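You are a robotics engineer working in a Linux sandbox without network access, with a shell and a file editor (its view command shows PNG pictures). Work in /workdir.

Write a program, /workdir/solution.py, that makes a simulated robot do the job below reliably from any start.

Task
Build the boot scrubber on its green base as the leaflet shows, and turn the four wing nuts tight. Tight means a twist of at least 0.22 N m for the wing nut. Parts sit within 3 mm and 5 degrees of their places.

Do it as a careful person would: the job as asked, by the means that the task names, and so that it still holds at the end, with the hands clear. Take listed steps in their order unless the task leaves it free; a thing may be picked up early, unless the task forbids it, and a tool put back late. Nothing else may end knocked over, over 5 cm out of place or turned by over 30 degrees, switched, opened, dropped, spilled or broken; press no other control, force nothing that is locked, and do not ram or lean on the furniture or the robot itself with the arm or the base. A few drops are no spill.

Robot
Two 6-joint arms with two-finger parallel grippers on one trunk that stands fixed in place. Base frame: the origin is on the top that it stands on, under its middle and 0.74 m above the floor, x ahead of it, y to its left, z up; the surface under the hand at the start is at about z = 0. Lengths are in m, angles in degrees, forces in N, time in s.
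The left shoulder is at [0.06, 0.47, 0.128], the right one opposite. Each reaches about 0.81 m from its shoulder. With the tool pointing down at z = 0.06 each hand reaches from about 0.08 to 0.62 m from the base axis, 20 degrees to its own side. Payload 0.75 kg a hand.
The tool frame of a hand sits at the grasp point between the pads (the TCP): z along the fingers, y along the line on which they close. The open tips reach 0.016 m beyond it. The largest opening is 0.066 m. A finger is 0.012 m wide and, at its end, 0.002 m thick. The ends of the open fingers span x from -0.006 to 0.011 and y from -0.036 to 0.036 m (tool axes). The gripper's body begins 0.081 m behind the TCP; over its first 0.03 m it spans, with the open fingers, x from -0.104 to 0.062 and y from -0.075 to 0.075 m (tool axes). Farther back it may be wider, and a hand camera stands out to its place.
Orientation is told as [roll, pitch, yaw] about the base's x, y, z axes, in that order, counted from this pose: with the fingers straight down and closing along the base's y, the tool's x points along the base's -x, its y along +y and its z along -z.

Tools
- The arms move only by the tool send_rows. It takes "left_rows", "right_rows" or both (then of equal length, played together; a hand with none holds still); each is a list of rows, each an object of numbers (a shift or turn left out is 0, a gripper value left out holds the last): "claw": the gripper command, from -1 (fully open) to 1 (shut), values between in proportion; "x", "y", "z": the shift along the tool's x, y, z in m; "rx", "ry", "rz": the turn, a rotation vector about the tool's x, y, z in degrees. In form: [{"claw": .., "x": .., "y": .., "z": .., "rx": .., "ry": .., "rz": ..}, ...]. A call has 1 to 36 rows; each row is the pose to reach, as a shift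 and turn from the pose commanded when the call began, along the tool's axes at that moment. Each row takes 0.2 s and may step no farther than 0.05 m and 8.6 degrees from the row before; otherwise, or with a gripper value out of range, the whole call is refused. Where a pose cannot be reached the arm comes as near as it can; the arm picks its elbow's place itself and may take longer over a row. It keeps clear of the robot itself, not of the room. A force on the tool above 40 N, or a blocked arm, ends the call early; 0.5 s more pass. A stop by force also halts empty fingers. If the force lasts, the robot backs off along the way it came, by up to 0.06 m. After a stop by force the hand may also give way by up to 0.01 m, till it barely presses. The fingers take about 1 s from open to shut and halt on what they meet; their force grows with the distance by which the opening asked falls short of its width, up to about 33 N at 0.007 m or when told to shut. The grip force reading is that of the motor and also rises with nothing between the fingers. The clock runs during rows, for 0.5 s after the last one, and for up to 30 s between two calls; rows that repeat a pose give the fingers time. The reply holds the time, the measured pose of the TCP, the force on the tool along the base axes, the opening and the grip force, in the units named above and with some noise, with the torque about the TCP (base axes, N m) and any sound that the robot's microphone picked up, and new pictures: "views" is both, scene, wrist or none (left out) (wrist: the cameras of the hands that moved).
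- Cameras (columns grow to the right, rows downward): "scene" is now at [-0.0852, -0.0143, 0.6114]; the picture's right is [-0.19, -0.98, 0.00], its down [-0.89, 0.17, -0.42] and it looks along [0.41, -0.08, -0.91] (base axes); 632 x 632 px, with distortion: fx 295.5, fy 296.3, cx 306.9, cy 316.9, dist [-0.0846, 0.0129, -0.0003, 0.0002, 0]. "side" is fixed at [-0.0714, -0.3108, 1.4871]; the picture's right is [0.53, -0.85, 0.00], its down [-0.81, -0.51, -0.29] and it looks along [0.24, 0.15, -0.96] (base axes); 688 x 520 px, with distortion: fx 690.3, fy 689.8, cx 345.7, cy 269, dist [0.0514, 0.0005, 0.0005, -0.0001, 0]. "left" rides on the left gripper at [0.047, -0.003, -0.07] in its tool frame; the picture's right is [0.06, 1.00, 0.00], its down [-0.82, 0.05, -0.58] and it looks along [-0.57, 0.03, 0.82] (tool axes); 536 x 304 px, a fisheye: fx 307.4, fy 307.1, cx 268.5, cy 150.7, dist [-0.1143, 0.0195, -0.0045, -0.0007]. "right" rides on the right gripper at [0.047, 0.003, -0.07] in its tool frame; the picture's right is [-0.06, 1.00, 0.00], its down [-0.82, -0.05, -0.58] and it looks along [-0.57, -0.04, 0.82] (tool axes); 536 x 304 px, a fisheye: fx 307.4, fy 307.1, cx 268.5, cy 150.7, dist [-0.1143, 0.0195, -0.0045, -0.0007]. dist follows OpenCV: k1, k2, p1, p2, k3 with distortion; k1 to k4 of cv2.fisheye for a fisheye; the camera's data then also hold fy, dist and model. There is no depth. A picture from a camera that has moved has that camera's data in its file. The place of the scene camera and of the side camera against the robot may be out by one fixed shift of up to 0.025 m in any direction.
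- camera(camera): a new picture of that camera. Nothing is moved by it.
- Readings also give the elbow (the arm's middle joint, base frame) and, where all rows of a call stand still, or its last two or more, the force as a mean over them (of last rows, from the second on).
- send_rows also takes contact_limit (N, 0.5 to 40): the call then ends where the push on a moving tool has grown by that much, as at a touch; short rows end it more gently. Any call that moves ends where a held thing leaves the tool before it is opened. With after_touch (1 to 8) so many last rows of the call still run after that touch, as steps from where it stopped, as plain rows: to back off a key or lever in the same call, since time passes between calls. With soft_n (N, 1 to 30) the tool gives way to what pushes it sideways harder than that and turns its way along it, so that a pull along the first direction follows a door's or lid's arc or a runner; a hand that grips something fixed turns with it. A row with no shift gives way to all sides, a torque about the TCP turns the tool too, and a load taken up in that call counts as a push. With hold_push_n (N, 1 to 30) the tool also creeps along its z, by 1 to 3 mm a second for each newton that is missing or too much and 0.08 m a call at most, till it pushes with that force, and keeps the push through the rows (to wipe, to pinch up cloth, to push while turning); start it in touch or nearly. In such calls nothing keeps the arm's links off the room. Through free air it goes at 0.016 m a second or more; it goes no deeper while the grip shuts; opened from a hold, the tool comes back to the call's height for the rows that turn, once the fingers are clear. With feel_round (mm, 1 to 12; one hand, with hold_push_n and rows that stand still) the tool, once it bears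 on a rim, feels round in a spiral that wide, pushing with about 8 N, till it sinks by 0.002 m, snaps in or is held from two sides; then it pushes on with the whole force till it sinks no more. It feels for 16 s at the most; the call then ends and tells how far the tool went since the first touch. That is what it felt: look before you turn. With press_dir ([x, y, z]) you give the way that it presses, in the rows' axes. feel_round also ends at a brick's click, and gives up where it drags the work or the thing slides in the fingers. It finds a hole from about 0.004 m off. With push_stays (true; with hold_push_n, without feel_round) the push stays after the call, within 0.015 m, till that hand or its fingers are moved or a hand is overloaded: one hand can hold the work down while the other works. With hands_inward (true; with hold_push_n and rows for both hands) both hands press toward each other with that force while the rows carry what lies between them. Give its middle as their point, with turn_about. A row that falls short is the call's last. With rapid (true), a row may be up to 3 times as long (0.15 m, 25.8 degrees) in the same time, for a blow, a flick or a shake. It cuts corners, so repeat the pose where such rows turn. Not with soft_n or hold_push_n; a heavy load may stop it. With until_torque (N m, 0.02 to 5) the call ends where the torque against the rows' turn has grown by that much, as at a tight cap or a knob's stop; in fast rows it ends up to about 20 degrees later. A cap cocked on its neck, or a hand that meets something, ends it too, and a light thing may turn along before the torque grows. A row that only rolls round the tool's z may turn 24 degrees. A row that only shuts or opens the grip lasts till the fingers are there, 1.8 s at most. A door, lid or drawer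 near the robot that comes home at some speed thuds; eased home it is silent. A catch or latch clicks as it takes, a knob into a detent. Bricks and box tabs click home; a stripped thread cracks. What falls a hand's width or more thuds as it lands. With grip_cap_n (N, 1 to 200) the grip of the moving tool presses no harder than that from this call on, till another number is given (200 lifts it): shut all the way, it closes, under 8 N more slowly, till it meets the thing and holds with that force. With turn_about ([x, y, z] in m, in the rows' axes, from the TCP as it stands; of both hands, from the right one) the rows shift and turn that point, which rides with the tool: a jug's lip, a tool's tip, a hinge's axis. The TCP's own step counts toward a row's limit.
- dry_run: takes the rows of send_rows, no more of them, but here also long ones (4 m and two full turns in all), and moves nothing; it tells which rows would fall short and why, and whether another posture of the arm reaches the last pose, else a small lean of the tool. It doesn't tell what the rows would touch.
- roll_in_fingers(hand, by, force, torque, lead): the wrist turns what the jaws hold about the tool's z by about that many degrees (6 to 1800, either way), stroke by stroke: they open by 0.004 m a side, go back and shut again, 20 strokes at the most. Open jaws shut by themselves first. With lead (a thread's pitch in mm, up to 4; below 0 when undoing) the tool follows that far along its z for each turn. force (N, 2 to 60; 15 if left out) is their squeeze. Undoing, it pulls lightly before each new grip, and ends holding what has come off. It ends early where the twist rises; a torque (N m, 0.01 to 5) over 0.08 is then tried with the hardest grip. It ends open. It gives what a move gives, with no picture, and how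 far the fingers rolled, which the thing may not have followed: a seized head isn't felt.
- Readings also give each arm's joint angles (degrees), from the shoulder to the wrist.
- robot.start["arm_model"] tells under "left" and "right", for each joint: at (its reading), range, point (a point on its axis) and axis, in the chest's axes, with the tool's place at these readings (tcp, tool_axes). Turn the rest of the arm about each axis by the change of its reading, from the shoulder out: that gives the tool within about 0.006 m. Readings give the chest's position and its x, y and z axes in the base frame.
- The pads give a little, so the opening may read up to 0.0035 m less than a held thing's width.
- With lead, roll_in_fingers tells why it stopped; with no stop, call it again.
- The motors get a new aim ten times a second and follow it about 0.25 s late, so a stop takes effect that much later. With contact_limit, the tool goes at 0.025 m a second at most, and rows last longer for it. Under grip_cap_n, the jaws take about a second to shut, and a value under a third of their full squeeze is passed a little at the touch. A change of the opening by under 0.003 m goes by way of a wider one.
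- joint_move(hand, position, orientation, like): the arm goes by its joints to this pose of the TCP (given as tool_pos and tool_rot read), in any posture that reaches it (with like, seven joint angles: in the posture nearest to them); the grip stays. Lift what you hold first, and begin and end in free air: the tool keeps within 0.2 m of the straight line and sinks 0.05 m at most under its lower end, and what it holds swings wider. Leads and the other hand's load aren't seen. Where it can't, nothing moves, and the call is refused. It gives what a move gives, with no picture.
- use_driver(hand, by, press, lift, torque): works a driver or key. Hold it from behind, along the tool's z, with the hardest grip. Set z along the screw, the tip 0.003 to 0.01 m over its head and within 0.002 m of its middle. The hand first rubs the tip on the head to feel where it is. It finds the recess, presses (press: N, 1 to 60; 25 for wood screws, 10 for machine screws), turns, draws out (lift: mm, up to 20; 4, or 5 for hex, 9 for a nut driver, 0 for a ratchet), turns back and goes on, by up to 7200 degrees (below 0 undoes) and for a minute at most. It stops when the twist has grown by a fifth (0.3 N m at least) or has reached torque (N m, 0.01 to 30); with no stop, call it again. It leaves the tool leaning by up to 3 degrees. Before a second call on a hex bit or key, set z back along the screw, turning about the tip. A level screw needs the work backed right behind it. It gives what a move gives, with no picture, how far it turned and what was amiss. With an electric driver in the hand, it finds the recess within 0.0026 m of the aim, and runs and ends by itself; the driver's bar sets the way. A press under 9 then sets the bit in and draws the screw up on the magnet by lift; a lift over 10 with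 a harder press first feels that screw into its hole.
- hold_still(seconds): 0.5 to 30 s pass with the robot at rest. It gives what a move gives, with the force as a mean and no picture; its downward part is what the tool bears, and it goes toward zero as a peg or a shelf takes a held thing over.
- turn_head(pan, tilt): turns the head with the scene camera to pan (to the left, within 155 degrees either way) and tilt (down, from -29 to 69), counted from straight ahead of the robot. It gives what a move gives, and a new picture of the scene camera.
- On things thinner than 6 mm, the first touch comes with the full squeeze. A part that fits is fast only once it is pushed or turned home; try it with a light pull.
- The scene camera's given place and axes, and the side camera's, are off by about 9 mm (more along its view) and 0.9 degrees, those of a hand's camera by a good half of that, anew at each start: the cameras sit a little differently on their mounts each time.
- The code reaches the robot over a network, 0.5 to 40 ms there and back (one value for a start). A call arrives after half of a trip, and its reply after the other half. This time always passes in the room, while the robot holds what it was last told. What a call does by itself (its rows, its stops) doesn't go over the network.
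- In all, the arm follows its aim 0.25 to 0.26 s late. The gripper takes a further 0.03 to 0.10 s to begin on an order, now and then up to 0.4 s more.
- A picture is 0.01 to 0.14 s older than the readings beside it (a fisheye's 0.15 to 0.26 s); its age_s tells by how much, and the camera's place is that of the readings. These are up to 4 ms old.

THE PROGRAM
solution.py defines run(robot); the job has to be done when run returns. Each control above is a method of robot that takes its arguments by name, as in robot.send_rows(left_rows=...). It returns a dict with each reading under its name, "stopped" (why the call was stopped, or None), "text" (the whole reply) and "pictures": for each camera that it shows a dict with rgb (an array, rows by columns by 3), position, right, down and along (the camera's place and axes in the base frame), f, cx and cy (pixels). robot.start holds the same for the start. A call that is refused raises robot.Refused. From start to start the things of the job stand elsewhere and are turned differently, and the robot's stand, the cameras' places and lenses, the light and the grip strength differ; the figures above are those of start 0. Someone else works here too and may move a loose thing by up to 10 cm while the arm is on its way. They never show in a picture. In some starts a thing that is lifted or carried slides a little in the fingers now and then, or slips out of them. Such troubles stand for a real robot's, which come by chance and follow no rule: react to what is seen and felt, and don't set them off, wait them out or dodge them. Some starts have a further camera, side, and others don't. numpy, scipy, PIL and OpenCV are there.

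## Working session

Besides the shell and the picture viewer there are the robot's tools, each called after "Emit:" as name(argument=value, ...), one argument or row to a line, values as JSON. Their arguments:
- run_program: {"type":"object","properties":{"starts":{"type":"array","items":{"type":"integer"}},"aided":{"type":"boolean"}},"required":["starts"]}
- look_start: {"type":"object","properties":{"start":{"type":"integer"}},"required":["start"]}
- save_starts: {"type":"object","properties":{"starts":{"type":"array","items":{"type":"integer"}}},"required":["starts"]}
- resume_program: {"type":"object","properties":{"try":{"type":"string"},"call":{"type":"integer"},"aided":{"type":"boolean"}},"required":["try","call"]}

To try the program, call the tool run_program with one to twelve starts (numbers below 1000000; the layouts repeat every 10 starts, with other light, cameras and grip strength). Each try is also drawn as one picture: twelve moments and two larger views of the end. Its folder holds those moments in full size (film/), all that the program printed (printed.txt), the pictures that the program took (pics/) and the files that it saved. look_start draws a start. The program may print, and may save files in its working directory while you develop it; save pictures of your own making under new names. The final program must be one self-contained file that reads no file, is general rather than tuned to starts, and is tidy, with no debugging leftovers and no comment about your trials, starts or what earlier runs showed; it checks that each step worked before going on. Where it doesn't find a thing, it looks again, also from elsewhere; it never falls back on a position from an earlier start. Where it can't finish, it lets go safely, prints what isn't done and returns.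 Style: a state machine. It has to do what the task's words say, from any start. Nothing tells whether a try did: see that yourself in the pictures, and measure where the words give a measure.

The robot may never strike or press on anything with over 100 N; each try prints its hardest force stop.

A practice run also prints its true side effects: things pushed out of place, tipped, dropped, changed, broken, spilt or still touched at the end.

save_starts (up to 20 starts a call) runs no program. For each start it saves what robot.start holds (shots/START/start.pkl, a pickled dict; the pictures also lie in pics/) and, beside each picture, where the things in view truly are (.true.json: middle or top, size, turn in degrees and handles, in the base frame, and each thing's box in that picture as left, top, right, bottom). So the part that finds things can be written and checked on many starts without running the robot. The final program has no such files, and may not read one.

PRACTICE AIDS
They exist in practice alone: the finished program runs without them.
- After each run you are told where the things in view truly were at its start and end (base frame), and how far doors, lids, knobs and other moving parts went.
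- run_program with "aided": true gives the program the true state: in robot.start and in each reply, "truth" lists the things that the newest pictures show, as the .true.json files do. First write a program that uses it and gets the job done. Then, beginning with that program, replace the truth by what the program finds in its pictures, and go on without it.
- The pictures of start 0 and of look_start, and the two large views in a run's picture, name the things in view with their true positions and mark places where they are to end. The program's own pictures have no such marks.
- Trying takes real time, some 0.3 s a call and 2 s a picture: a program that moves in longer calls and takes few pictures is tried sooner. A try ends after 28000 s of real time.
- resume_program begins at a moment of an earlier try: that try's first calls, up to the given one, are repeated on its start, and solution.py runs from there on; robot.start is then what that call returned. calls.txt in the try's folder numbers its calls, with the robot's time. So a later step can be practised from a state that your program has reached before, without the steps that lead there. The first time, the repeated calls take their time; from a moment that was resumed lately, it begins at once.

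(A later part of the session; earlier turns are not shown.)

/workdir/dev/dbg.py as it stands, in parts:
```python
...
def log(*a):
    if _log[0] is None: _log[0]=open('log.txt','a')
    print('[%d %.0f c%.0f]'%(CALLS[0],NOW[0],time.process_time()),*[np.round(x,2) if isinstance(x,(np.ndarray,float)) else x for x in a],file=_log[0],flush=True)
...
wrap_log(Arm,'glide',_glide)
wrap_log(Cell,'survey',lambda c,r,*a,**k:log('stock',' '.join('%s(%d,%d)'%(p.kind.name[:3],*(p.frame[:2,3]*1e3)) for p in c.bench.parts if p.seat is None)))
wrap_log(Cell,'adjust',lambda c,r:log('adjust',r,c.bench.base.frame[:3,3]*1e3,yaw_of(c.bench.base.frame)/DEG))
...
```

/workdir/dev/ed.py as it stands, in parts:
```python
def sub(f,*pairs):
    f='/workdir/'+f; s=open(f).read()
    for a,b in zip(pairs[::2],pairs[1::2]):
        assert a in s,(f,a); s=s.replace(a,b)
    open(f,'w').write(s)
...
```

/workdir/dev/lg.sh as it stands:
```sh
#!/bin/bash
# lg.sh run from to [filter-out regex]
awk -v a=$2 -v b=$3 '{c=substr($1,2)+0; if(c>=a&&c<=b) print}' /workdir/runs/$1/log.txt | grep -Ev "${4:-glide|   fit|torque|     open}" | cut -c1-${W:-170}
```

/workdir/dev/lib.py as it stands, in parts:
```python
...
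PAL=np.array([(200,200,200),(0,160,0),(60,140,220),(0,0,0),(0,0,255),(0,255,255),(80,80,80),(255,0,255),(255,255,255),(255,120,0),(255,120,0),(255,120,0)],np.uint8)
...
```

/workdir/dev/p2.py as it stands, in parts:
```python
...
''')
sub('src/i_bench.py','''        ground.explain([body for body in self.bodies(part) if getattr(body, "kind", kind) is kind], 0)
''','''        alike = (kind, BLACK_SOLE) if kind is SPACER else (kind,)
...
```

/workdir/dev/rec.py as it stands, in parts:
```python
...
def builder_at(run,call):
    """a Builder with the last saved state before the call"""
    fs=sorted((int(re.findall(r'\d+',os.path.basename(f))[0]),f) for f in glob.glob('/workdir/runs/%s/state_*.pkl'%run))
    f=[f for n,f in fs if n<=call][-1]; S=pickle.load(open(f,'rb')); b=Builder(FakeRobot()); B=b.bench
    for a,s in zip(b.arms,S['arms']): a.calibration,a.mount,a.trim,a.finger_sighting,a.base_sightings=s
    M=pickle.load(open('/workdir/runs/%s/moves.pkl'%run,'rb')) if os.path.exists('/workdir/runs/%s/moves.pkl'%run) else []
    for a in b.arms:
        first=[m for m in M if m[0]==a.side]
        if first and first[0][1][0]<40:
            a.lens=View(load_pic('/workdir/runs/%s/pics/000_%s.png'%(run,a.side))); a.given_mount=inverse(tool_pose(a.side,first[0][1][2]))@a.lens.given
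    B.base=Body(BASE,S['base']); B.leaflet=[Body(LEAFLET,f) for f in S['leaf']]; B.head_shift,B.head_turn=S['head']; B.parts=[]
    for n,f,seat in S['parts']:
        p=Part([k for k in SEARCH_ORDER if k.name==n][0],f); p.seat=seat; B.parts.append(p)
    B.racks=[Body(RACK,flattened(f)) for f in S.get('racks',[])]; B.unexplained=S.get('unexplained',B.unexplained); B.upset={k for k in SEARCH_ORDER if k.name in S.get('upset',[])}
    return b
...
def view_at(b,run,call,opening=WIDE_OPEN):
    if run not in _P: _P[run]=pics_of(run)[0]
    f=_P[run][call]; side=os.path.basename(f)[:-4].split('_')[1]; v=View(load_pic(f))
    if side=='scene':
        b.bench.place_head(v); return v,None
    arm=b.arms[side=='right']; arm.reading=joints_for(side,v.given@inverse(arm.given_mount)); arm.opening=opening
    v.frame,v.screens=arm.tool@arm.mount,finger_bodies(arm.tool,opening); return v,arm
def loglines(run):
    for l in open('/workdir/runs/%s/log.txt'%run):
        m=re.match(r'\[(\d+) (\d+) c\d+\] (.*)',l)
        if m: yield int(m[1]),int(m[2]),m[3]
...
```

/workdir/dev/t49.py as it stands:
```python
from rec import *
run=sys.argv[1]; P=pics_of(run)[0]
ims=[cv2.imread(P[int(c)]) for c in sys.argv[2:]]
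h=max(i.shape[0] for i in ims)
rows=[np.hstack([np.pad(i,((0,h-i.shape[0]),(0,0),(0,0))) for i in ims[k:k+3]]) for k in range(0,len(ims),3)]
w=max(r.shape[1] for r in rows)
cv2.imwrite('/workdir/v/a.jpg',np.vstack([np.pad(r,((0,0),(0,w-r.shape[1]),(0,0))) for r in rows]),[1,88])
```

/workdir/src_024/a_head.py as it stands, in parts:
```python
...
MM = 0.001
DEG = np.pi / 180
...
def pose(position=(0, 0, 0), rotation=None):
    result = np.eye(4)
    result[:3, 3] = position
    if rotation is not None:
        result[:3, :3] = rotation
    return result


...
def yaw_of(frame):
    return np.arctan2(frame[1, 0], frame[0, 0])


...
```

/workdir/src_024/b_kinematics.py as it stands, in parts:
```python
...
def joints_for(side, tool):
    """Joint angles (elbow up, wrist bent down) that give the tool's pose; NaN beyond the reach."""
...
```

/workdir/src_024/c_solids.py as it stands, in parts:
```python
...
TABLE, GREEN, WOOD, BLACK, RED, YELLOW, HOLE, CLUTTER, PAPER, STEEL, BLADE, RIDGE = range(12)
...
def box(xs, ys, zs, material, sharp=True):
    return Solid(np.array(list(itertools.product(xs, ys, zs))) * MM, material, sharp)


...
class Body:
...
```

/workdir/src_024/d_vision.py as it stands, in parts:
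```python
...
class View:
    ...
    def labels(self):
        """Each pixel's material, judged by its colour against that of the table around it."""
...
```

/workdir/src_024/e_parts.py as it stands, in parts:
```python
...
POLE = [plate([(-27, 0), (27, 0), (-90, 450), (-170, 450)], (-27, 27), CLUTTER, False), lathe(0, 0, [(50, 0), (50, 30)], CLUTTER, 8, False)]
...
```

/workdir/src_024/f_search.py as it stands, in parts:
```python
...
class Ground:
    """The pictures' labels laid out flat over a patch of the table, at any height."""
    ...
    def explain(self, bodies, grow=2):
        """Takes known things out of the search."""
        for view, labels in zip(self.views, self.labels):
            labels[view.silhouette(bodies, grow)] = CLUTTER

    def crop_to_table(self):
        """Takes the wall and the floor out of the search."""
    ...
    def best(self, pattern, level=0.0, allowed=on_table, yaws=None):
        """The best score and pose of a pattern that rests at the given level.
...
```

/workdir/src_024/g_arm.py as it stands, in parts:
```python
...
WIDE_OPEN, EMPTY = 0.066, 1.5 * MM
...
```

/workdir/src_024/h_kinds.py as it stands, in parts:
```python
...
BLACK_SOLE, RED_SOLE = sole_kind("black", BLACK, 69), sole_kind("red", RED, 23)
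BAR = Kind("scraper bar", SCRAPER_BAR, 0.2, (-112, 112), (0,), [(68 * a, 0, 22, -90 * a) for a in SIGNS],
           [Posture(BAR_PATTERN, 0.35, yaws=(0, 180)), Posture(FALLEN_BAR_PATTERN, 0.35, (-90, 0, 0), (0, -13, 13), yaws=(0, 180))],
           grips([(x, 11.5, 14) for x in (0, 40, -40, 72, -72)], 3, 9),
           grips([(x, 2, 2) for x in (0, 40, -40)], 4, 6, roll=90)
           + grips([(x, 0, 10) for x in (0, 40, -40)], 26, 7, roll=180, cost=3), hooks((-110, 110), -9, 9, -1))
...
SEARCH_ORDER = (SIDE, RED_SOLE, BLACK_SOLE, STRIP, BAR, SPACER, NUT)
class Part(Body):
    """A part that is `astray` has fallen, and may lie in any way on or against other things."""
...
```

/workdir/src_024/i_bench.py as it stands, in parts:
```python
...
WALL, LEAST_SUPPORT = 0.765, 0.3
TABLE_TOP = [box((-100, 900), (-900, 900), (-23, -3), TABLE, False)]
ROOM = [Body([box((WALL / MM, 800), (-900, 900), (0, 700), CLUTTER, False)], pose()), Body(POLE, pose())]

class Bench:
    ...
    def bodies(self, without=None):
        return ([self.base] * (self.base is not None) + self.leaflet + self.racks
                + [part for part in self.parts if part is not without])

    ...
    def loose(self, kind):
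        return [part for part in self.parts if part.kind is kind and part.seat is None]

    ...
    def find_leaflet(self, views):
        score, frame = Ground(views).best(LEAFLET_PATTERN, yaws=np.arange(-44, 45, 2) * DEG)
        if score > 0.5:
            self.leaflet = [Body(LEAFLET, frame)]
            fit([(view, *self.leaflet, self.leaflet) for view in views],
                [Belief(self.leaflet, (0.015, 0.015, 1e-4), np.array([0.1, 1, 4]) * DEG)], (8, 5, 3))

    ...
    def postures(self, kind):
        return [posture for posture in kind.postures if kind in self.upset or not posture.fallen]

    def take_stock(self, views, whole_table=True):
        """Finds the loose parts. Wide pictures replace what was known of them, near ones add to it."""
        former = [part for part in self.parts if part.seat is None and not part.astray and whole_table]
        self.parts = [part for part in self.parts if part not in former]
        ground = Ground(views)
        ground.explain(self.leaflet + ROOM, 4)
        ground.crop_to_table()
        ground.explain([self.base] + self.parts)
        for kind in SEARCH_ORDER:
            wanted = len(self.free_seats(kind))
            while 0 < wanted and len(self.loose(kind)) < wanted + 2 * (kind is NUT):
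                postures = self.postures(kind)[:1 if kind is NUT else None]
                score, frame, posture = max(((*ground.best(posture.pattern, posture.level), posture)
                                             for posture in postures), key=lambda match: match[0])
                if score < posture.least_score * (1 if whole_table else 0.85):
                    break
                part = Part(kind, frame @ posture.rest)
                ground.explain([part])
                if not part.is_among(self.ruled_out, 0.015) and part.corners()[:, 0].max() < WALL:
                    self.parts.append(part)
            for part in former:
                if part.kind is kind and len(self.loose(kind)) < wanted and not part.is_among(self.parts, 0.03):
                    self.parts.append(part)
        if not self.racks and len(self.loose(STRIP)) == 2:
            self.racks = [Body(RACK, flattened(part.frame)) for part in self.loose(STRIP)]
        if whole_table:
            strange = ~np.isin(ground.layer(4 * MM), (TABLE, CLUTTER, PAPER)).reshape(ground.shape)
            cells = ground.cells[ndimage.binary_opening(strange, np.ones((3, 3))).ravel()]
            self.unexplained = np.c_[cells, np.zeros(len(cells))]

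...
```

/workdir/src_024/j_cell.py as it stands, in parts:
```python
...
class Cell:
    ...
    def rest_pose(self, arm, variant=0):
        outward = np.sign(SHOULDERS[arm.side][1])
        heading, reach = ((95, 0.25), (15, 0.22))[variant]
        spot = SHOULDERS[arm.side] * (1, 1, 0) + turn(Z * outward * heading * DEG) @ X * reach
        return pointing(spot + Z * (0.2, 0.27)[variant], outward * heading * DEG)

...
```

View /workdir/v/a.jpg

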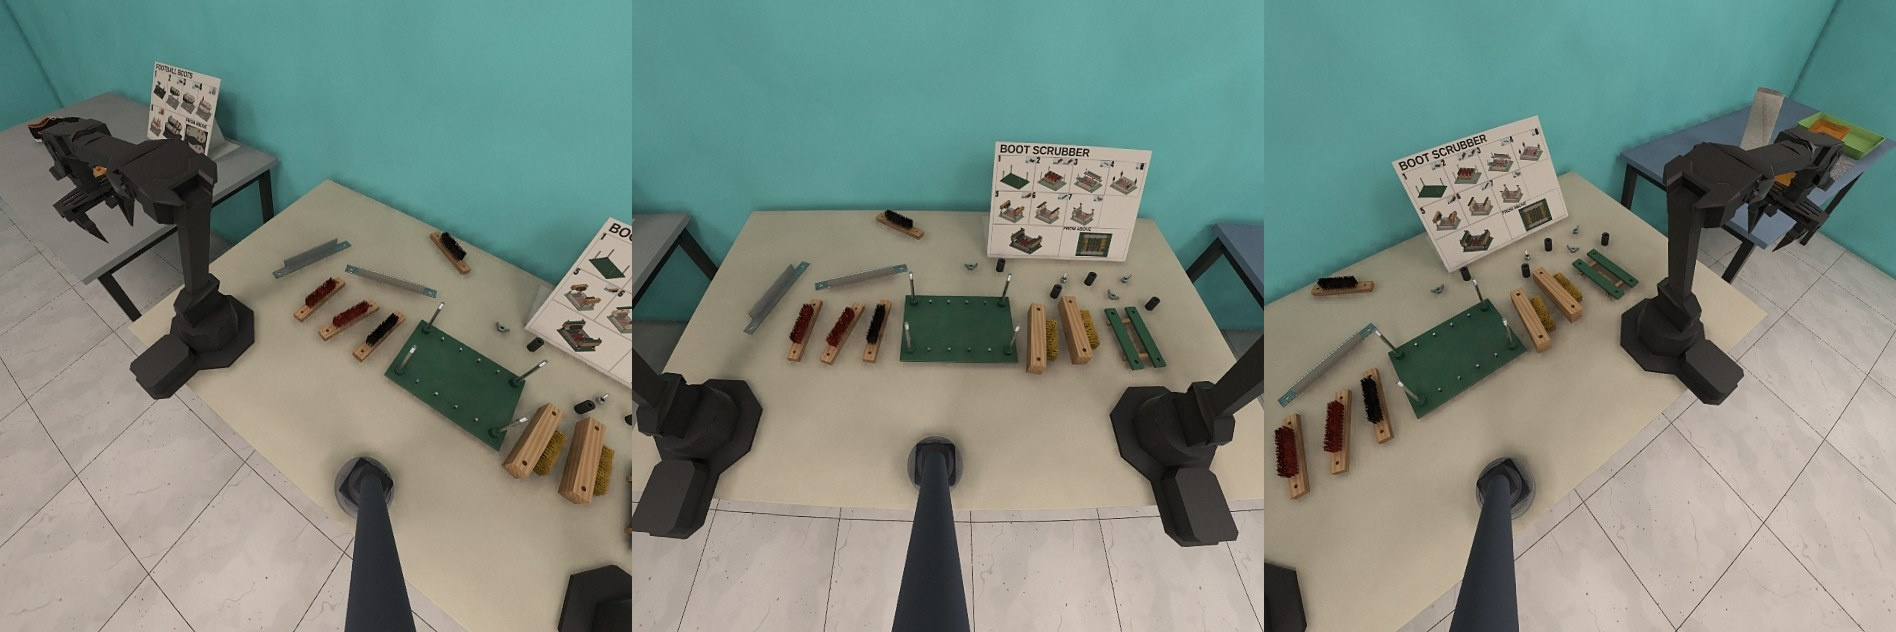

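```bash
cd /workdir/dev; cat > t50.py <<'E'
from rec import *
run='024_start62'; b=builder_at(run,49); B=b.bench
views=[view_at(b,run,c)[0] for c in (50,51,52)]
for v in views: v.screens=[]
B.find_leaflet(views); print(B.leaflet[0].frame[:3,3])
g=Ground(views); g.explain(B.leaflet+ROOM,4); l0=g.labels[1].copy(); g.crop_to_table()
cv2.imwrite('/workdir/v/a.jpg',np.hstack([cv2.resize(PAL[x][150:350,150:450],None,fx=2,fy=2,interpolation=cv2.INTER_NEAREST) for x in (views[1].labels,l0,g.labels[1])]))
g.explain([B.base])
for i in range(3):
    s,f=g.best(BLACK_SOLE.postures[0].pattern); print(s,f[:3,3],yaw_of(f)/DEG); g.explain([Part(BLACK_SOLE,f)])
E
python3 t50.py; grep -n "def on_table" -A8 ../src/*.py
```

```text
[ 0.559 -0.355  0.   ]
0.8875001 [0.295 0.144 0.   ] 171.99625862195725
0.5000001 [ 0.037 -0.507  0.   ] 0.0
0.5000001 [ 0.037 -0.437  0.   ] 0.0
../src/d_vision.py:97:def on_table(points):
../src/d_vision.py-98-    return (points[..., 0] > 0.03) & (points[..., 0] < 0.72) & (abs(points[..., 1]) < 0.74)
../src/d_vision.py-99-
../src/d_vision.py-100-
../src/d_vision.py-101-def commonest(tints):
../src/d_vision.py-102-    """The middle of the densest cluster of hues."""
../src/d_vision.py-103-    counts, *bins = np.histogram2d(tints[:, 1], tints[:, 2], 50, ((-0.15, 0.35),) * 2)
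../src/d_vision.py-104-    peak = np.unravel_index(ndimage.gaussian_filter(counts, 1.5).argmax(), counts.shape)
../src/d_vision.py-105-    distance = norm(tints[:, 1:] - (bins[0][peak[0]], bins[1][peak[1]]))
```

View /workdir/v/a.jpg

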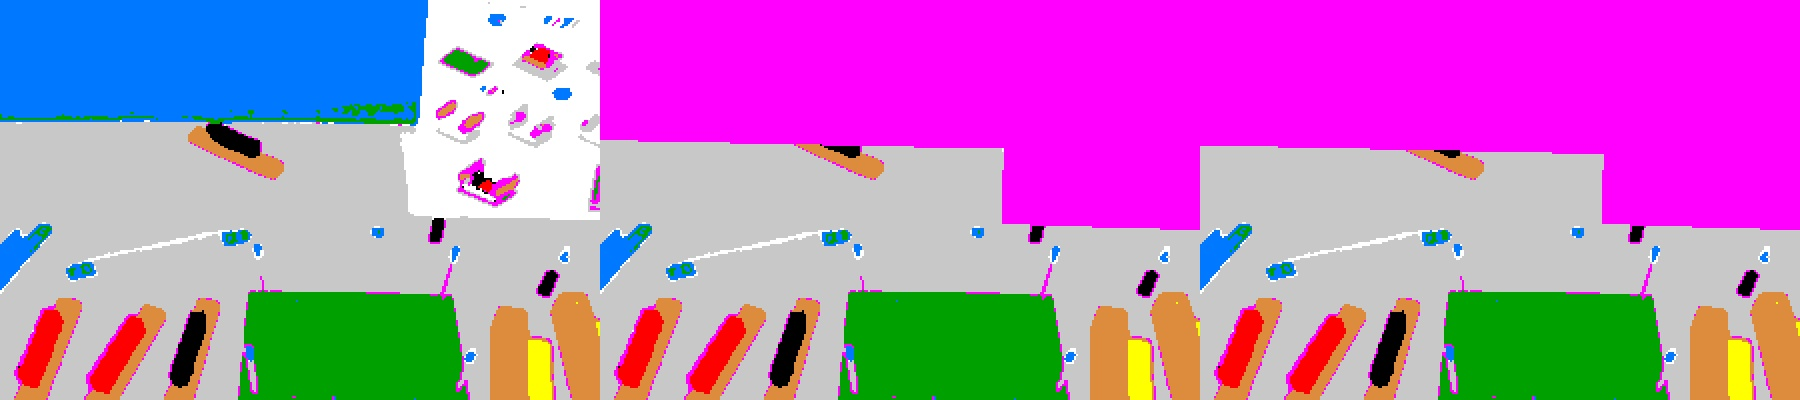

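```bash
cd /workdir/dev; cat ed.py; python3 - <<'E'
from ed import *
import os; os.chdir('/workdir')
sub('src/i_bench.py','''ROOM = [Body([box((WALL / MM, 800), (-900, 900), (0, 700), CLUTTER, False)], pose()), Body(POLE, pose())]''',
'''HEAD_POLE = Body(POLE, pose())
ROOM = [Body([box((WALL / MM, 800), (-900, 900), (0, 700), CLUTTER, False)], pose()), HEAD_POLE]''',
'ground.explain(self.leaflet + ROOM, 4)','ground.explain(self.leaflet + [HEAD_POLE], 4)')
E
cat > t50.py <<'E'
# regression: first survey of each recorded run
from rec import *
for run in sorted(os.listdir('/workdir/runs')):
    if run[:3] not in sys.argv[1:] or not os.path.exists('/workdir/runs/%s/log.txt'%run): continue
    L=[(c,l) for c,t,l in loglines(run) if l.startswith('stock')]
    if not L: continue
    c=L[0][0]
    try:
        b=builder_at(run,c); B=b.bench; views=[view_at(b,run,k)[0] for k in (c-2,c-1,c)]
    except Exception as e: print(run,'skip',repr(e)); continue
    for v in views: v.screens=[x for a in b.arms for x in a.bodies(joints_for(a.side,b.cell.rest_pose(a)),WIDE_OPEN)]
    B.parts=[];B.racks=[]; B.find_leaflet(views); B.take_stock(views)
    T=json.load(open(glob.glob('/workdir/shots/%d/pics/*scene*.true.json'%(int(run.split('start')[1])%10))[0]))
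    print(run,[len(B.loose(k)) for k in SEARCH_ORDER],' '.join('%s(%d,%d)'%(p.kind.name[:3],*p.frame[:2,3]*1e3) for p in B.parts if p.kind in (BLACK_SOLE,BAR)),flush=True)
E
ls /workdir/shots; python3 t50.py 022 024
```

```text
def sub(f,*pairs):
    f='/workdir/'+f; s=open(f).read()
    for a,b in zip(pairs[::2],pairs[1::2]):
        assert a in s,(f,a); s=s.replace(a,b)
    open(f,'w').write(s)
def between(f,a,b,new):
    f='/workdir/'+f; s=open(f).read(); i=s.index(a); j=s.index(b,i+1) if b else len(s); open(f,'w').write(s[:i]+new+s[j:])
0
1
10
11
12
13
14
15
16
17
18
19
2
3
4
5
6
7
8
9
022_start50 [2, 2, 2, 1, 2, 4, 5] bla(109,132) bla(487,-124) scr(257,375) scr(513,107)
022_start51 [2, 2, 2, 2, 2, 4, 4] bla(149,283) bla(299,492) scr(393,451) scr(445,367)
022_start52 [2, 2, 2, 2, 2, 4, 6] bla(679,132) bla(299,148) scr(394,441) scr(468,220)
022_start53 [2, 2, 2, 2, 2, 4, 2] bla(263,348) bla(271,456) scr(428,487) scr(579,401)
022_start54 [2, 2, 2, 2, 2, 4, 6] bla(299,392) bla(114,140) scr(631,277) scr(450,371)
022_start55 [2, 2, 2, 2, 2, 4, 6] bla(219,380) bla(151,230) scr(554,366) scr(456,355)
022_start56 [2, 1, 2, 2, 2, 4, 6] bla(399,488) bla(375,339) scr(576,447) scr(627,248)
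022_start57 [2, 2, 2, 2, 1, 4, 6] bla(447,384) bla(309,315) scr(497,455)
022_start58 [2, 2, 2, 2, 2, 3, 4] bla(299,192) bla(247,36) scr(495,113) scr(589,50)
022_start59 [2, 2, 2, 2, 2, 3, 4] bla(315,406) bla(333,248) scr(599,324) scr(461,379)
024_start60 [2, 2, 2, 1, 2, 4, 4] bla(487,-128) bla(111,120) scr(259,357) scr(513,103)
024_start61 [2, 2, 2, 2, 2, 4, 4] bla(147,283) bla(297,490) scr(392,451) scr(445,363)
024_start62 [2, 2, 2, 2, 2, 4, 6] bla(683,136) bla(293,144) scr(398,433) scr(468,216)
024_start63 [2, 2, 2, 2, 2, 4, 3] bla(263,344) bla(271,452) scr(424,481) scr(575,397)
024_start64 [2, 2, 2, 2, 2, 4, 6] bla(299,384) bla(111,136) scr(631,269) scr(446,363)
024_start65 [2, 2, 2, 2, 2, 4, 6] bla(151,232) bla(223,384) scr(554,362) scr(460,356)
024_start66 [2, 1, 2, 2, 2, 4, 6] bla(395,500) bla(375,348) scr(576,459) scr(619,248)
024_start67 [2, 2, 2, 2, 1, 4, 6] bla(447,390) bla(315,317) scr(501,459)
024_start68 [2, 2, 2, 2, 2, 3, 4] bla(291,184) bla(241,34) scr(487,108) scr(587,50)
024_start69 [2, 2, 2, 2, 2, 3, 4] bla(319,410) bla(337,248) scr(461,383) scr(605,326)
```

```bash
cd /workdir; grep -n "SETBACK\|DROP\|!!" runs/024_start63/log.txt | grep -v "torque against" | cut -c1-200 | head -30; grep -n "SETBACK\|DROP" runs/024_start60/log.txt | cut -c1-200
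```

```text
46:[63 145 c11] DROP sole f 0.73 [317. 218. 214.] from base [  4.  68. 212.]
47:[64 146 c11] !! send_rows  {'heard': 'thud'} []
50:[65 148 c11] SETBACK bring Setback('dropped on purpose') 
82:[89 200 c14] DROP sole f 0.03 [545. 163.  85.] from base [234.  14.  83.]
85:[91 202 c14] SETBACK bring Setback('dropped on purpose') 
607:[499 1063 c44] DROP side f 0.08 [263. -33. 128.] from base [ -48. -184.  126.]
610:[501 1065 c44] SETBACK bring Setback('dropped on purpose') 
848:[694 1519 c60] DROP strip f 0.74 [300. 181. 229.] from base [-13.  31. 227.]
849:[695 1520 c60] !! send_rows  {'heard': 'thud'} []
852:[696 1521 c60] SETBACK bring Setback('dropped on purpose') 
1031:[865 1934 c71] !! send_rows stopped in row 26 (right hand): the torque grew by the amount asked; the commanded pose is {} []
1172:[996 2252 c76] !! send_rows stopped in row 25 (left hand): the torque grew by the amount asked; the commanded pose is  {} []
1327:[1140 2604 c81] !! send_rows stopped in row 23 (left hand): the torque grew by the amount asked; the commanded pose is  {} []
1344:[1155 2619 c82] SETBACK verify Setback('the wing nut is not seen in its seat') 
1373:[1171 2661 c83] !! send_rows stopped in row 4 (left hand): the torque grew by the amount asked; the commanded pose is n {} []
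1589:[1272 2961 c109] !! send_rows stopped in row 2 (left hand): the force on the tool passed its limit at 40 N (the readings {} []
1596:[1278 2967 c110] SETBACK align Setback('the base is not where it was') 
1621:[1305 3061 c115] SETBACK review Setback('the base is lost') 
1640:[1322 3126 c120] SETBACK review Setback('the base is lost') 
1683:[1390 3364 c173] SETBACK search Setback('no wing nut is found that can be taken') 
1864:[1504 3787 c269] SETBACK search Setback('no wing nut is found that can be taken') 
1957:[1605 4158 c345] SETBACK search Setback('no wing nut is found that can be taken') 
1995:[1638 4286 c365] SETBACK grasp Setback('the wing nut has been moved') 
2084:[1712 4551 c436] SETBACK search Setback('no wing nut is found that can be taken') 
2228:[1793 4791 c459] !! send_rows stopped in row 10 (left hand): the force on the tool passed its limit at 58 N (the reading {'heard': 'thud'} []
2230:[1793 4791 c459] SETBACK insert Setback('the wing nut has slipped out') 
2232:[1794 4796 c459] !! send_rows stopped in row 20 (left hand): the force on the tool changed by as much as was asked; the  {} []
50:[66 156 c11] DROP sole f 0.98 [ 285. -170.  127.] from base [-31. -21. 125.]
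54:[68 158 c11] SETBACK bring Setback('dropped on purpose') 
84:[90 213 c14] DROP sole f 0.68 [333. -85. 221.] from base [ 17.  65. 218.]
88:[92 215 c14] SETBACK bring Setback('dropped on purpose') 
125:[118 290 c20] SETBACK grasp Setback('the fingers did not get down') 
243:[218 548 c30] SETBACK grasp Setback('the black sole brush has slipped out') 
855:[715 1628 c64] SETBACK grasp Setback('the side brush has slipped out') 
890:[740 1687 c68] DROP side f 0.14 [ 374. -430.  164.] from base [  57. -282.  162.]
893:[742 1690 c68] SETBACK bring Setback('dropped on purpose') 
1028:[843 1892 c78] DROP strip f 0.18 [ 318. -576.  125.] from base [   0. -427.  123.]
1031:[845 1895 c78] SETBACK bring Setback('dropped on purpose') 
1217:[1019 2297 c88] SETBACK verify Setback('the wing nut is not seen in its seat') 
```

```bash
cd /workdir; W=200 dev/lg.sh 024_start63 1150 1175 "XXXX" | grep -v "glide" | head -60; W=200 dev/lg.sh 024_start60 1016 1019 XXX | tail -6; ls runs/024_start63/d1155* runs/024_start60/d1019*
```

```text
[1150 2615 c81]     torque 0.49 J6 86.5 z 0.7 o 15.7 F [-5.7, -0.4, -4.3]
[1151 2616 c81]      open l 50.0 -> 49.7
[1151 2616 c81] == verify
[1155 2619 c82]    fit d1155_9_verify.jpg 18/78 6/27 53/73 31/51 7/12 68/82 | 0.1 -0.7 0.7 0.0 0.2 0.1 | -0.2 0.9 -0.1 -0.2 -0.1 0.1 | -0.7 -0.3 -0.3 0.1 -0.2 -0.0
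[1155 2619 c82] SETBACK verify Setback('the wing nut is not seen in its seat') 
[1155 2619 c82] == recover
[1156 2620 c82]      open l 57.7 -> 57.7
[1156 2620 c82] == choose
[1156 2620 c82] == review
[1161 2641 c82]   go_and_see l True
[1162 2641 c82]    fit d1162_0_track_base.jpg 72/77 | 0.7 -0.4 -0.0 0.0 -0.0 0.8
[1162 2641 c82]   track_base True [312.49 151.72   2.21] 0.79
[1162 2641 c82] == look_at_seat
[1163 2645 c82]   go_and_see l True
[1164 2645 c82]    fit d1164_1_find_on_pegs.jpg 14/19 | 0.1 -0.1 -0.1 0.0 0.0 0.0
[1164 2645 c82]    fit d1164_2_find_on_pegs.jpg 24/56 | 0.2 -0.3 -0.2 0.3 0.2 -0.3
[1164 2645 c82]    fit d1164_3_find_on_pegs.jpg 23/56 | 0.1 -0.3 -0.2 0.3 0.0 -2.8
[1164 2645 c82]    fit d1164_4_find_on_pegs.jpg 22/52 | -0.1 -0.4 -0.1 0.2 -0.1 -1.3
[1164 2645 c82]    fit d1164_5_find_on_pegs.jpg 21/52 | -0.2 -0.3 -0.1 0.2 -0.2 -0.0
[1164 2645 c82]    fit d1164_6_find_on_pegs.jpg 48/64 | -0.5 0.0 -0.1 -0.2 -0.4 2.1
[1164 2645 c82]    fit d1164_7_find_on_pegs.jpg 50/73 | -0.3 -0.0 0.3 -0.0 -0.2 4.0
[1164 2645 c82]    fit d1164_8_find_on_pegs.jpg 24/78 | 0.1 -0.0 0.6 0.0 0.2 1.7
[1164 2645 c82]    fit d1164_9_find_on_pegs.jpg 13/65 | 0.0 -0.0 -0.0 -0.0 -0.1 -0.4
[1164 2645 c82]    fit d1164_0_find_on_pegs.jpg 15/66 | -0.0 -0.0 -0.3 -0.0 -0.1 0.8
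[1164 2645 c83]    fit d1164_1_find_on_pegs.jpg 17/78 | -0.1 -0.1 0.0 0.1 -0.0 3.9
[1164 2645 c83]    fit d1164_2_find_on_pegs.jpg 24/83 | -0.1 -0.0 0.5 0.1 -0.1 -1.8
[1164 2645 c83]    fit d1164_3_find_on_pegs.jpg 21/77 | -0.1 0.0 0.6 -0.0 -0.1 2.1
[1164 2645 c83] == return_to_nut
[1165 2651 c83] == run_down
[1166 2652 c83]      open l 54.0 -> 53.6
[1170 2659 c83]      open l 0.0 -> 16.1
[1171 2661 c83] !! send_rows stopped in row 4 (left hand): the torque grew by the amount asked; the commanded pose is n {} []
[1171 2661 c83]     torque -0.09 J6 -96.1 z 2.5 o 15.4 F [-1.9, 1.8, -2.0]
[1171 2661 c83] == tighten
[1172 2662 c83]     torque 0.39 J6 -93.8 z 2.3 o 15.4 F [-3.5, 0.1, 1.5]
[1173 2663 c83]     torque 0.37 J6 -90.6 z 2.4 o 15.7 F [-7.0, 2.8, 1.5]
[1174 2664 c83]     torque 0.35 J6 -86.8 z 2.3 o 16.1 F [-4.5, 0.5, 2.4]
[1175 2665 c83]     torque 0.5 J6 -83.7 z 2.1 o 16.4 F [-6.5, 1.4, 0.6]
[1017 2297 c88]      glide r z 168.4 err [-0.8 -1.2 -0.   0.1  0.1 -0.1] F [0.2, -1.1, -2.3] o 50.0 
[1019 2297 c88]    fit d1019_0_verify.jpg 14/84 8/38 75/92 56/94 30/62 59/85 | 1.6 -1.9 0.4 0.0 0.2 -0.1 | 2.1 -0.6 0.3 -0.1 0.2 0.3 | 0.4 -0.0 -0.3 0.1 0.1 0.1
[1019 2297 c88] SETBACK verify Setback('the wing nut is not seen in its seat') 
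[1019 2297 c88] == recover
runs/024_start60/d1019_0_verify.jpg
runs/024_start63/d1155_9_verify.jpg
```

```bash
cd /workdir; python3 -c "
import cv2,numpy as np
a=cv2.imread('runs/024_start63/d1155_9_verify.jpg');b=cv2.imread('runs/024_start60/d1019_0_verify.jpg')
cv2.imwrite('v/a.jpg',np.vstack([a,b]))"; W=170 dev/lg.sh 024_start63 1176 1279 "XXXX" | grep -v "glide.*o [0-9.]* $\|torque\|   fit" | cut -c1-200| head -70
```

```text
[1179 2670 c83]      open l 50.0 -> 49.7
[1179 2670 c83] == verify
[1182 2672 c83] == count_in
[1182 2672 c83] == choose
[1186 2685 c83] stock win(462,28)
[1186 2685 c83] == search
[1191 2700 c84] stock win(462,28)
[1191 2700 c84] == choose
[1191 2700 c84] == search
[1193 2709 c84]   go_and_see l True
[1195 2713 c84]   go_and_see l True
[1200 2735 c84]   go_and_see r True
[1201 2735 c84]   go_and_see r False
[1201 2735 c88]   TRACE wing nut False 3 [463.  28.   0.] up [0. 0. 1.]
[1205 2760 c88]   go_and_see l True
[1208 2766 c88]   go_and_see l True
[1214 2786 c89]   go_and_see r True
[1215 2786 c89]   go_and_see r False
[1215 2786 c93]   TRACE wing nut True 3 [244.  37. 110.] up [0.   0.04 1.  ]
[1215 2786 c93] == choose
[1215 2786 c93] == search
[1218 2800 c93] == choose
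[1218 2800 c93] == inspect left wing nut seat None tilt 26 at [451.  36.   0.] 85 to [140. 100.]
[1221 2817 c93]   go_and_see l True
[1222 2817 c97]   pinpoint True [453.9  35.8  -0.1] 108.1
[1222 2817 c97] == choose
[1222 2817 c97] == inspect right wing nut seat None tilt 26 at [454.  36.  -0.] 108 to [140.   0.]
[1226 2845 c97]   go_and_see r True
[1227 2845 c101]   pinpoint True [456.1  34.5  -0. ] 107.5
[1227 2845 c101] == grasp right wing nut seat None tilt 26 at [456.  35.  -0.] 108 to [140.   0.]
[1229 2851 c101]   still_there True
[1233 2859 c101]      open r 0.0 -> 16.4
[1234 2861 c101] == lay_down
[1239 2875 c101]      open r 31.5 -> 31.1
[1240 2878 c101] == choose
[1240 2878 c101] == inspect left wing nut seat 2 tilt 0 at [140.   0.   0.] 90 to [382.  41.]
[1244 2904 c102]   go_and_see l True
[1245 2904 c106]   pinpoint True [136.6   0.   -0.3] 90.4
[1245 2904 c106] == grasp left wing nut seat 2 tilt 0 at [137.   0.  -0.] 90 to [382.  41.]
[1248 2912 c106]   still_there True
[1252 2919 c106]      open l 0.0 -> 16.4
[1253 2922 c106] == bring
[1257 2944 c106]   go_and_see r True
[1257 2944 c106] == align
[1259 2944 c107]   held 0.53 True from target [ 3.6  1.6 31.9  1.3 -0.1  0. ] in hand [ 1.  -0.1  0.2  0.1 -0.9 -0.2]
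[1263 2948 c108]   held 0.50 True from target [-2.5 -0.2 22.  -2.  -0.3 -0. ] in hand [ 0.8 -0.   0.4 -0.1  1.  -0.3]
[1263 2948 c108] == insert
[1271 2960 c109]   held 0.55 True from target [-0.3  0.6  8.4  0.3  0.1 -0. ] in hand [ 1.5  0.1  2.3  0.1  0.4 -0. ]
[1271 2960 c109]   on_pegs True
[1271 2960 c109] == start_nut
[1272 2961 c109] !! send_rows stopped in row 2 (left hand): the force on the tool passed its limit at 40 N (the readings {} []
[1276 2967 c109] == align
[1278 2967 c110] SETBACK align Setback('the base is not where it was') 
[1278 2967 c110] == recover
[1279 2970 c110] == lay_down
```

View /workdir/v/a.jpg

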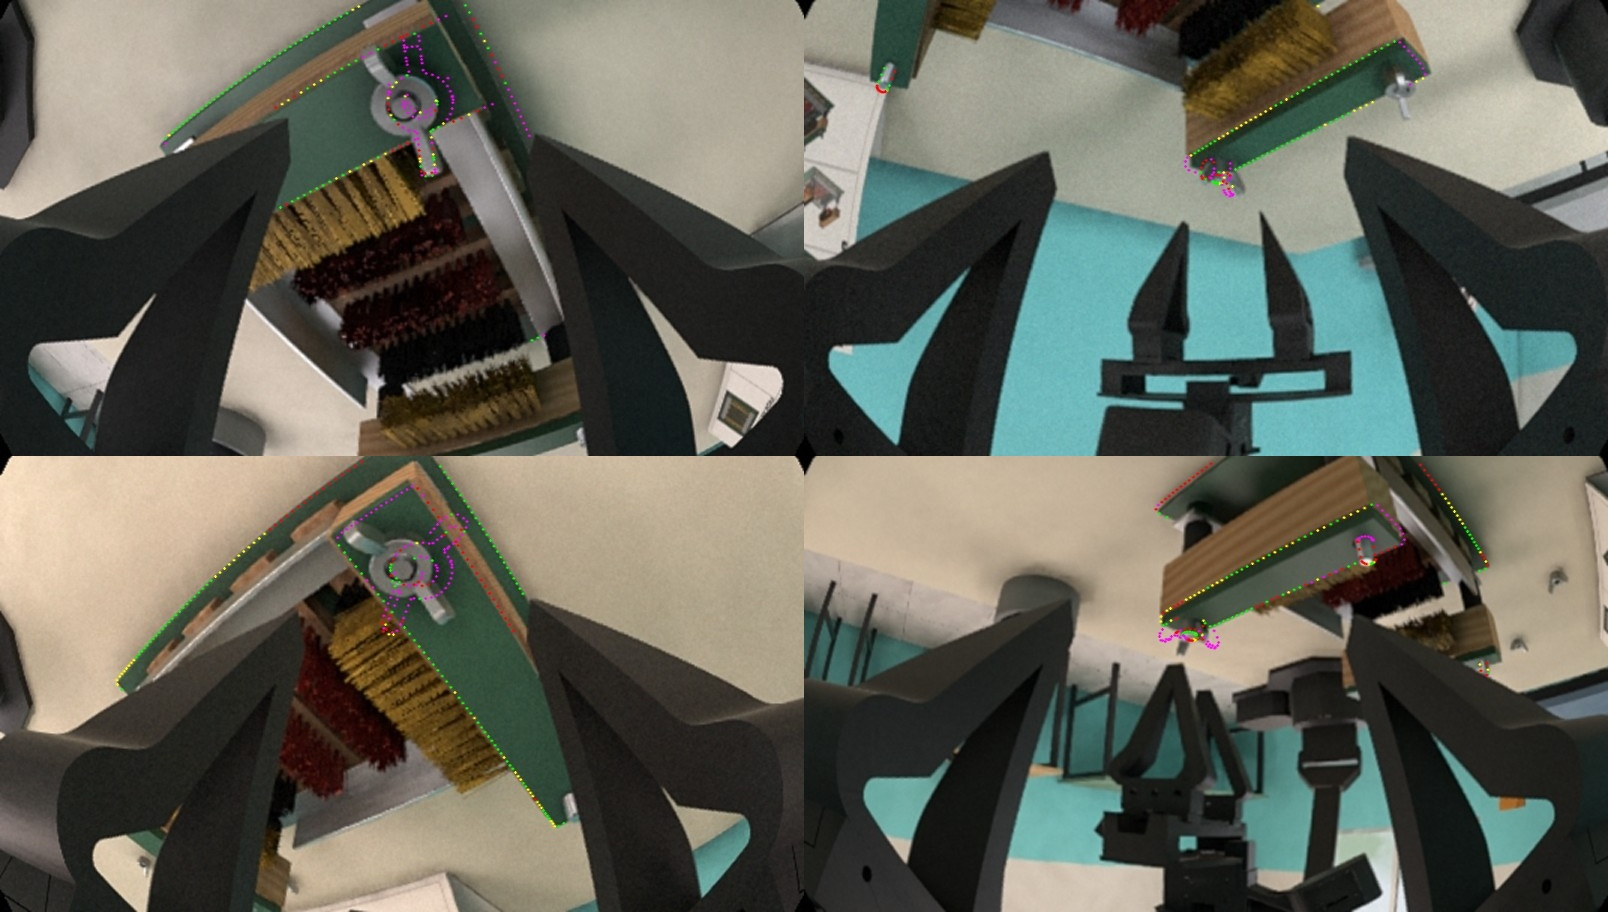

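```bash
cd /workdir; W=420 dev/lg.sh 024_start63 1263 1279 "   fit"; cat dev/t40.py; grep -n "def best_nudge" -A42 src/d_vision.py
```

```text
[1263 2948 c108]   held 0.50 True from target [-2.5 -0.2 22.  -2.  -0.3 -0. ] in hand [ 0.8 -0.   0.4 -0.1  1.  -0.3]
[1263 2948 c108] == insert
[1264 2950 c108]      glide l z 147.7 err [ 0.4  0.9 -0.9 -0.1  0.2  0. ] F [-2.9, 4.1, -0.9] o 16.4 
[1265 2951 c108]      glide l z 144.7 err [ 0.4  0.1 -2.7  0.1  0.1 -0.1] F [0.7, -0.3, 1.3] o 16.4 
[1266 2953 c108]      glide l z 144.7 err [-0.1 -1.   5.1 -0.6 -0.4 -0.2] F [1.2, -0.8, -1.3] o 16.4 
[1267 2955 c108]      glide l z 144.7 err [-0.5 -0.1 -3.7  0.5  0.3  0.1] F [1.4, -1.7, 2.6] o 16.4 
[1268 2957 c108]      glide l z 144.7 err [-0.9  0.4 -1.2  0.2  0.2  0.1] F [2.3, -4.4, -0.5] o 16.4 
[1269 2960 c108]      glide l z 137.2 err [-0.  -0.2  3.6 -0.2 -0.1  0.1] F [3.6, -7.6, 1.8] o 16.4 
[1271 2960 c109]   held 0.55 True from target [-0.3  0.6  8.4  0.3  0.1 -0. ] in hand [ 1.5  0.1  2.3  0.1  0.4 -0. ]
[1271 2960 c109]   on_pegs True
[1271 2960 c109] == start_nut
[1272 2961 c109] !! send_rows stopped in row 2 (left hand): the force on the tool passed its limit at 40 N (the readings {} []
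[1273 2963 c109]      glide l z 159.0 err [-0.  -1.  -5.9  0.2  0.4  0. ] F [-5.1, 5.7, -2.4] o 16.4 
[1274 2965 c109]      glide l z 173.0 err [ 0.5 -0.3 -5.7  0.4  0.2  0.1] F [-5.4, 8.5, -2.2] o 16.4 
[1276 2967 c109] == align
[1278 2967 c110] SETBACK align Setback('the base is not where it was') 
[1278 2967 c110] == recover
[1279 2970 c110]      glide l z 180.9 err [ 0.3 -0.  -1.5  0.  -0.1  0.2] F [-5.8, 8.2, -4.0] o 16.4 
[1279 2970 c110] == lay_down
from rec import *
import sys
run=sys.argv[1]; t0,t1=map(float,sys.argv[2:4])
M=pickle.load(open('/workdir/runs/%s/moves.pkl'%run,'rb'))
np.set_printoptions(suppress=True,linewidth=200,precision=1)
for side,(ta,aim0,read0,_),aims,tb,read,load,stop,free,last,trim,o in M:
    if t0<=ta<=t1:
        print(side[0],'%.0f-%.0f'%(ta,tb),len(aims),'aim',aims[-1]/DEG,'read',read/DEG,'tcp aim-read',gap(tool_pose(side,aims[-1]),tool_pose(side,read))[:3]*1e3,'STOP' if stop else '',o)
241:def best_nudge(sightings, pivot, spans, steps, telling=None):
242-    """Tries the sighted bodies at a grid of shifts and turns about the pivot. Returns the best such move.
243-
244-    With a direction as `telling`, only the outline across it counts, and a move has to be clearly better."""
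245-    grid = np.array(list(itertools.product(*(np.arange(-round(span / step), round(span / step) + 1) * step
246-                                             for span, step in zip(spans, steps)))))
247-    moves = np.tile(np.eye(4), (len(grid), 1, 1))
248-    moves[:, :3, 3], moves[:, :3, :3] = grid[:, :3], Rotation.from_rotvec(grid[:, 3:]).as_matrix()
249-    moves = pivot @ moves @ inverse(pivot)
250-    score = -norm(grid / (np.array(spans) + 1e-6))
251-    for sighting in sightings:
252-        edges = Edges(*sighting, spacing=8 if telling is None else 3)
253-        if telling is not None and len(edges.points):
254-            slopes = edges.slopes()
255-            edges.keep(abs(slopes @ telling) > 0.3 * norm(slopes))
256-        world = carry(edges.body.frame, edges.points)
257-        for first in range(0, len(moves) if len(world) else 0, 1000):
258-            some = slice(first, first + 1000)
259-            points = np.einsum("mij,nj->nmi", moves[some, :3, :3], world) + moves[some, :3, 3]
260-            score[some] += edges.weight @ np.minimum(edges.response(edges.view.project(points)), 20)
261-    if telling is not None:
262-        score -= (0.2 * score + 40) * np.minimum(norm(grid) / (4 * MM), 1)
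263-    return moves[score.argmax()]
264-
265-
266-def search_pose(sightings, pivot, spans, steps, telling=None):
267-    body = sightings[0][1]
268-    body.frame = best_nudge(sightings, pivot, spans, steps, telling) @ body.frame
269-
270-
271-def share(support):
272-    """The part of the outline looked for that was found."""
273-    return support[..., 0].sum() / (support[..., 1].sum() + 3)
274-
275-
```

```bash
cd /workdir/dev; python3 t40.py 024_start63 2950 2967; python3 t49.py 024_start63 1270 1271 1277 1278; sed -n '1270,1280p' ../runs/024_start63/calls.txt; grep -c . ../runs/024_start63/printed.txt; python3 - <<'E'
import pickle,numpy as np
M=pickle.load(open('/workdir/runs/024_start63/moves.pkl','rb'))
np.set_printoptions(suppress=True,precision=1,linewidth=200)
for m in M:
    if 2959<=m[1][0]<=2960.9 and m[0]=='left': print(m[1][0],np.degrees(m[1][1]),np.degrees(m[1][2]));print(np.degrees(m[2][:6]))
E
```

```text
l 2950-2951 4 aim [ -52.3   39.2   45.2   -2.5   94.9 -145.8] read [ -51.9   39.7   45.9   -2.6   94.6 -145.3] tcp aim-read [-2.1 -2.6  8. ]  {}
l 2951-2953 5 aim [ -52.3   37.5   44.4   -2.6   95.2 -145.8] read [ -52.    39.2   45.4   -2.6   94.8 -145.3] tcp aim-read [-1.6 -2.1 21.2]  {'contact_limit': 15}
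l 2953-2955 7 aim [ -52.    39.3   45.2   -2.5   95.2 -145.8] read [ -52.    40.    45.5   -2.5   95.1 -145.6] tcp aim-read [ 0.2 -0.1  8.4]  {'contact_limit': 15}
l 2955-2957 5 aim [ -51.7   37.5   45.3   -2.8   94.9 -145.4] read [ -52.    39.6   45.9   -2.7   94.9 -145.6] tcp aim-read [ 2.2  0.8 22.7]  {'contact_limit': 15}
l 2957-2960 9 aim [ -51.7   37.3   47.    -2.5   93.3 -145.3] read [ -52.    39.3   46.9   -2.6   93.7 -145.5] tcp aim-read [ 2.6  1.5 18.4]  {}
l 2960-2961 36 aim [-52.3  37.   47.4  -3.4  92.9 120.5] read [ -52.1   38.1   46.7   -3.    93.3 -145. ] tcp aim-read [-3.9 -1.3  6.9] STOP {'until_torque': 0.25}
l 2961-2963 7 aim [ -52.1   37.8   44.    -3.    94.8 -145.1] read [ -52.    38.8   45.4   -3.2   94.2 -145.1] tcp aim-read [ 1.2 -0.9 16.6]  {}
l 2963-2965 10 aim [ -52.1   38.5   40.1   -2.9   98.  -144.9] read [ -52.    39.4   41.6   -2.9   97.5 -145.1] tcp aim-read [ 0.2 -1.4 16.3]  {'contact_limit': 20}
l 2966-2967 3 aim [ -51.7   37.5   42.4   -2.7   97.2 -145.7] read [ -52.    39.5   42.6   -2.6   97.1 -145.3] tcp aim-read [ 1.3  2.7 19.7]  {}
l 2967-2970 8 aim [ -51.8   40.5   35.2   -2.7  102.4 -145.7] read [ -52.    40.8   36.7   -2.6  101.8 -145.6] tcp aim-read [ 2.5  0.6 11.1]  {'contact_limit': 22}
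1270 2959.5 s camera
1271 2959.5 s camera
1272 2960.7 s send_rows
1273 2962.6 s send_rows
1274 2965.1 s send_rows
1275 2965.8 s joint_move
1276 2966.9 s send_rows
1277 2967.0 s camera
1278 2967.0 s camera
1279 2970.2 s send_rows
1280 2978.0 s send_rows
16
2959.5 [ -51.7   37.3   47.    -2.5   93.3 -145.3] [ -52.    39.2   47.    -2.7   93.7 -145.5]
[[ -51.7   36.9   47.2   -2.8   92.9 -138. ]
 [ -51.7   37.1   47.1   -2.7   92.9 -130.6]
 [ -51.7   37.4   46.9   -2.6   92.8 -123.2]
 [ -51.7   37.6   46.7   -2.6   92.8 -115.8]
 [ -51.7   37.9   46.5   -2.6   92.8 -108.4]
 [ -51.7   38.2   46.4   -2.6   92.7 -101. ]]
2960.7 [ -52.1   36.8   45.9   -3.    93.4 -145.1] [ -52.1   38.1   46.7   -3.    93.3 -145. ]
[[ -52.1   37.    45.4   -3.    93.5 -145.1]
 [ -52.1   37.4   45.2   -3.    93.8 -145.1]
 [ -52.1   37.7   44.8   -3.    94.1 -145.1]
 [ -52.1   37.7   44.4   -3.    94.4 -145.1]
 [ -52.1   37.8   44.1   -3.    94.7 -145.1]
 [ -52.1   37.8   44.    -3.    94.8 -145.1]]
```

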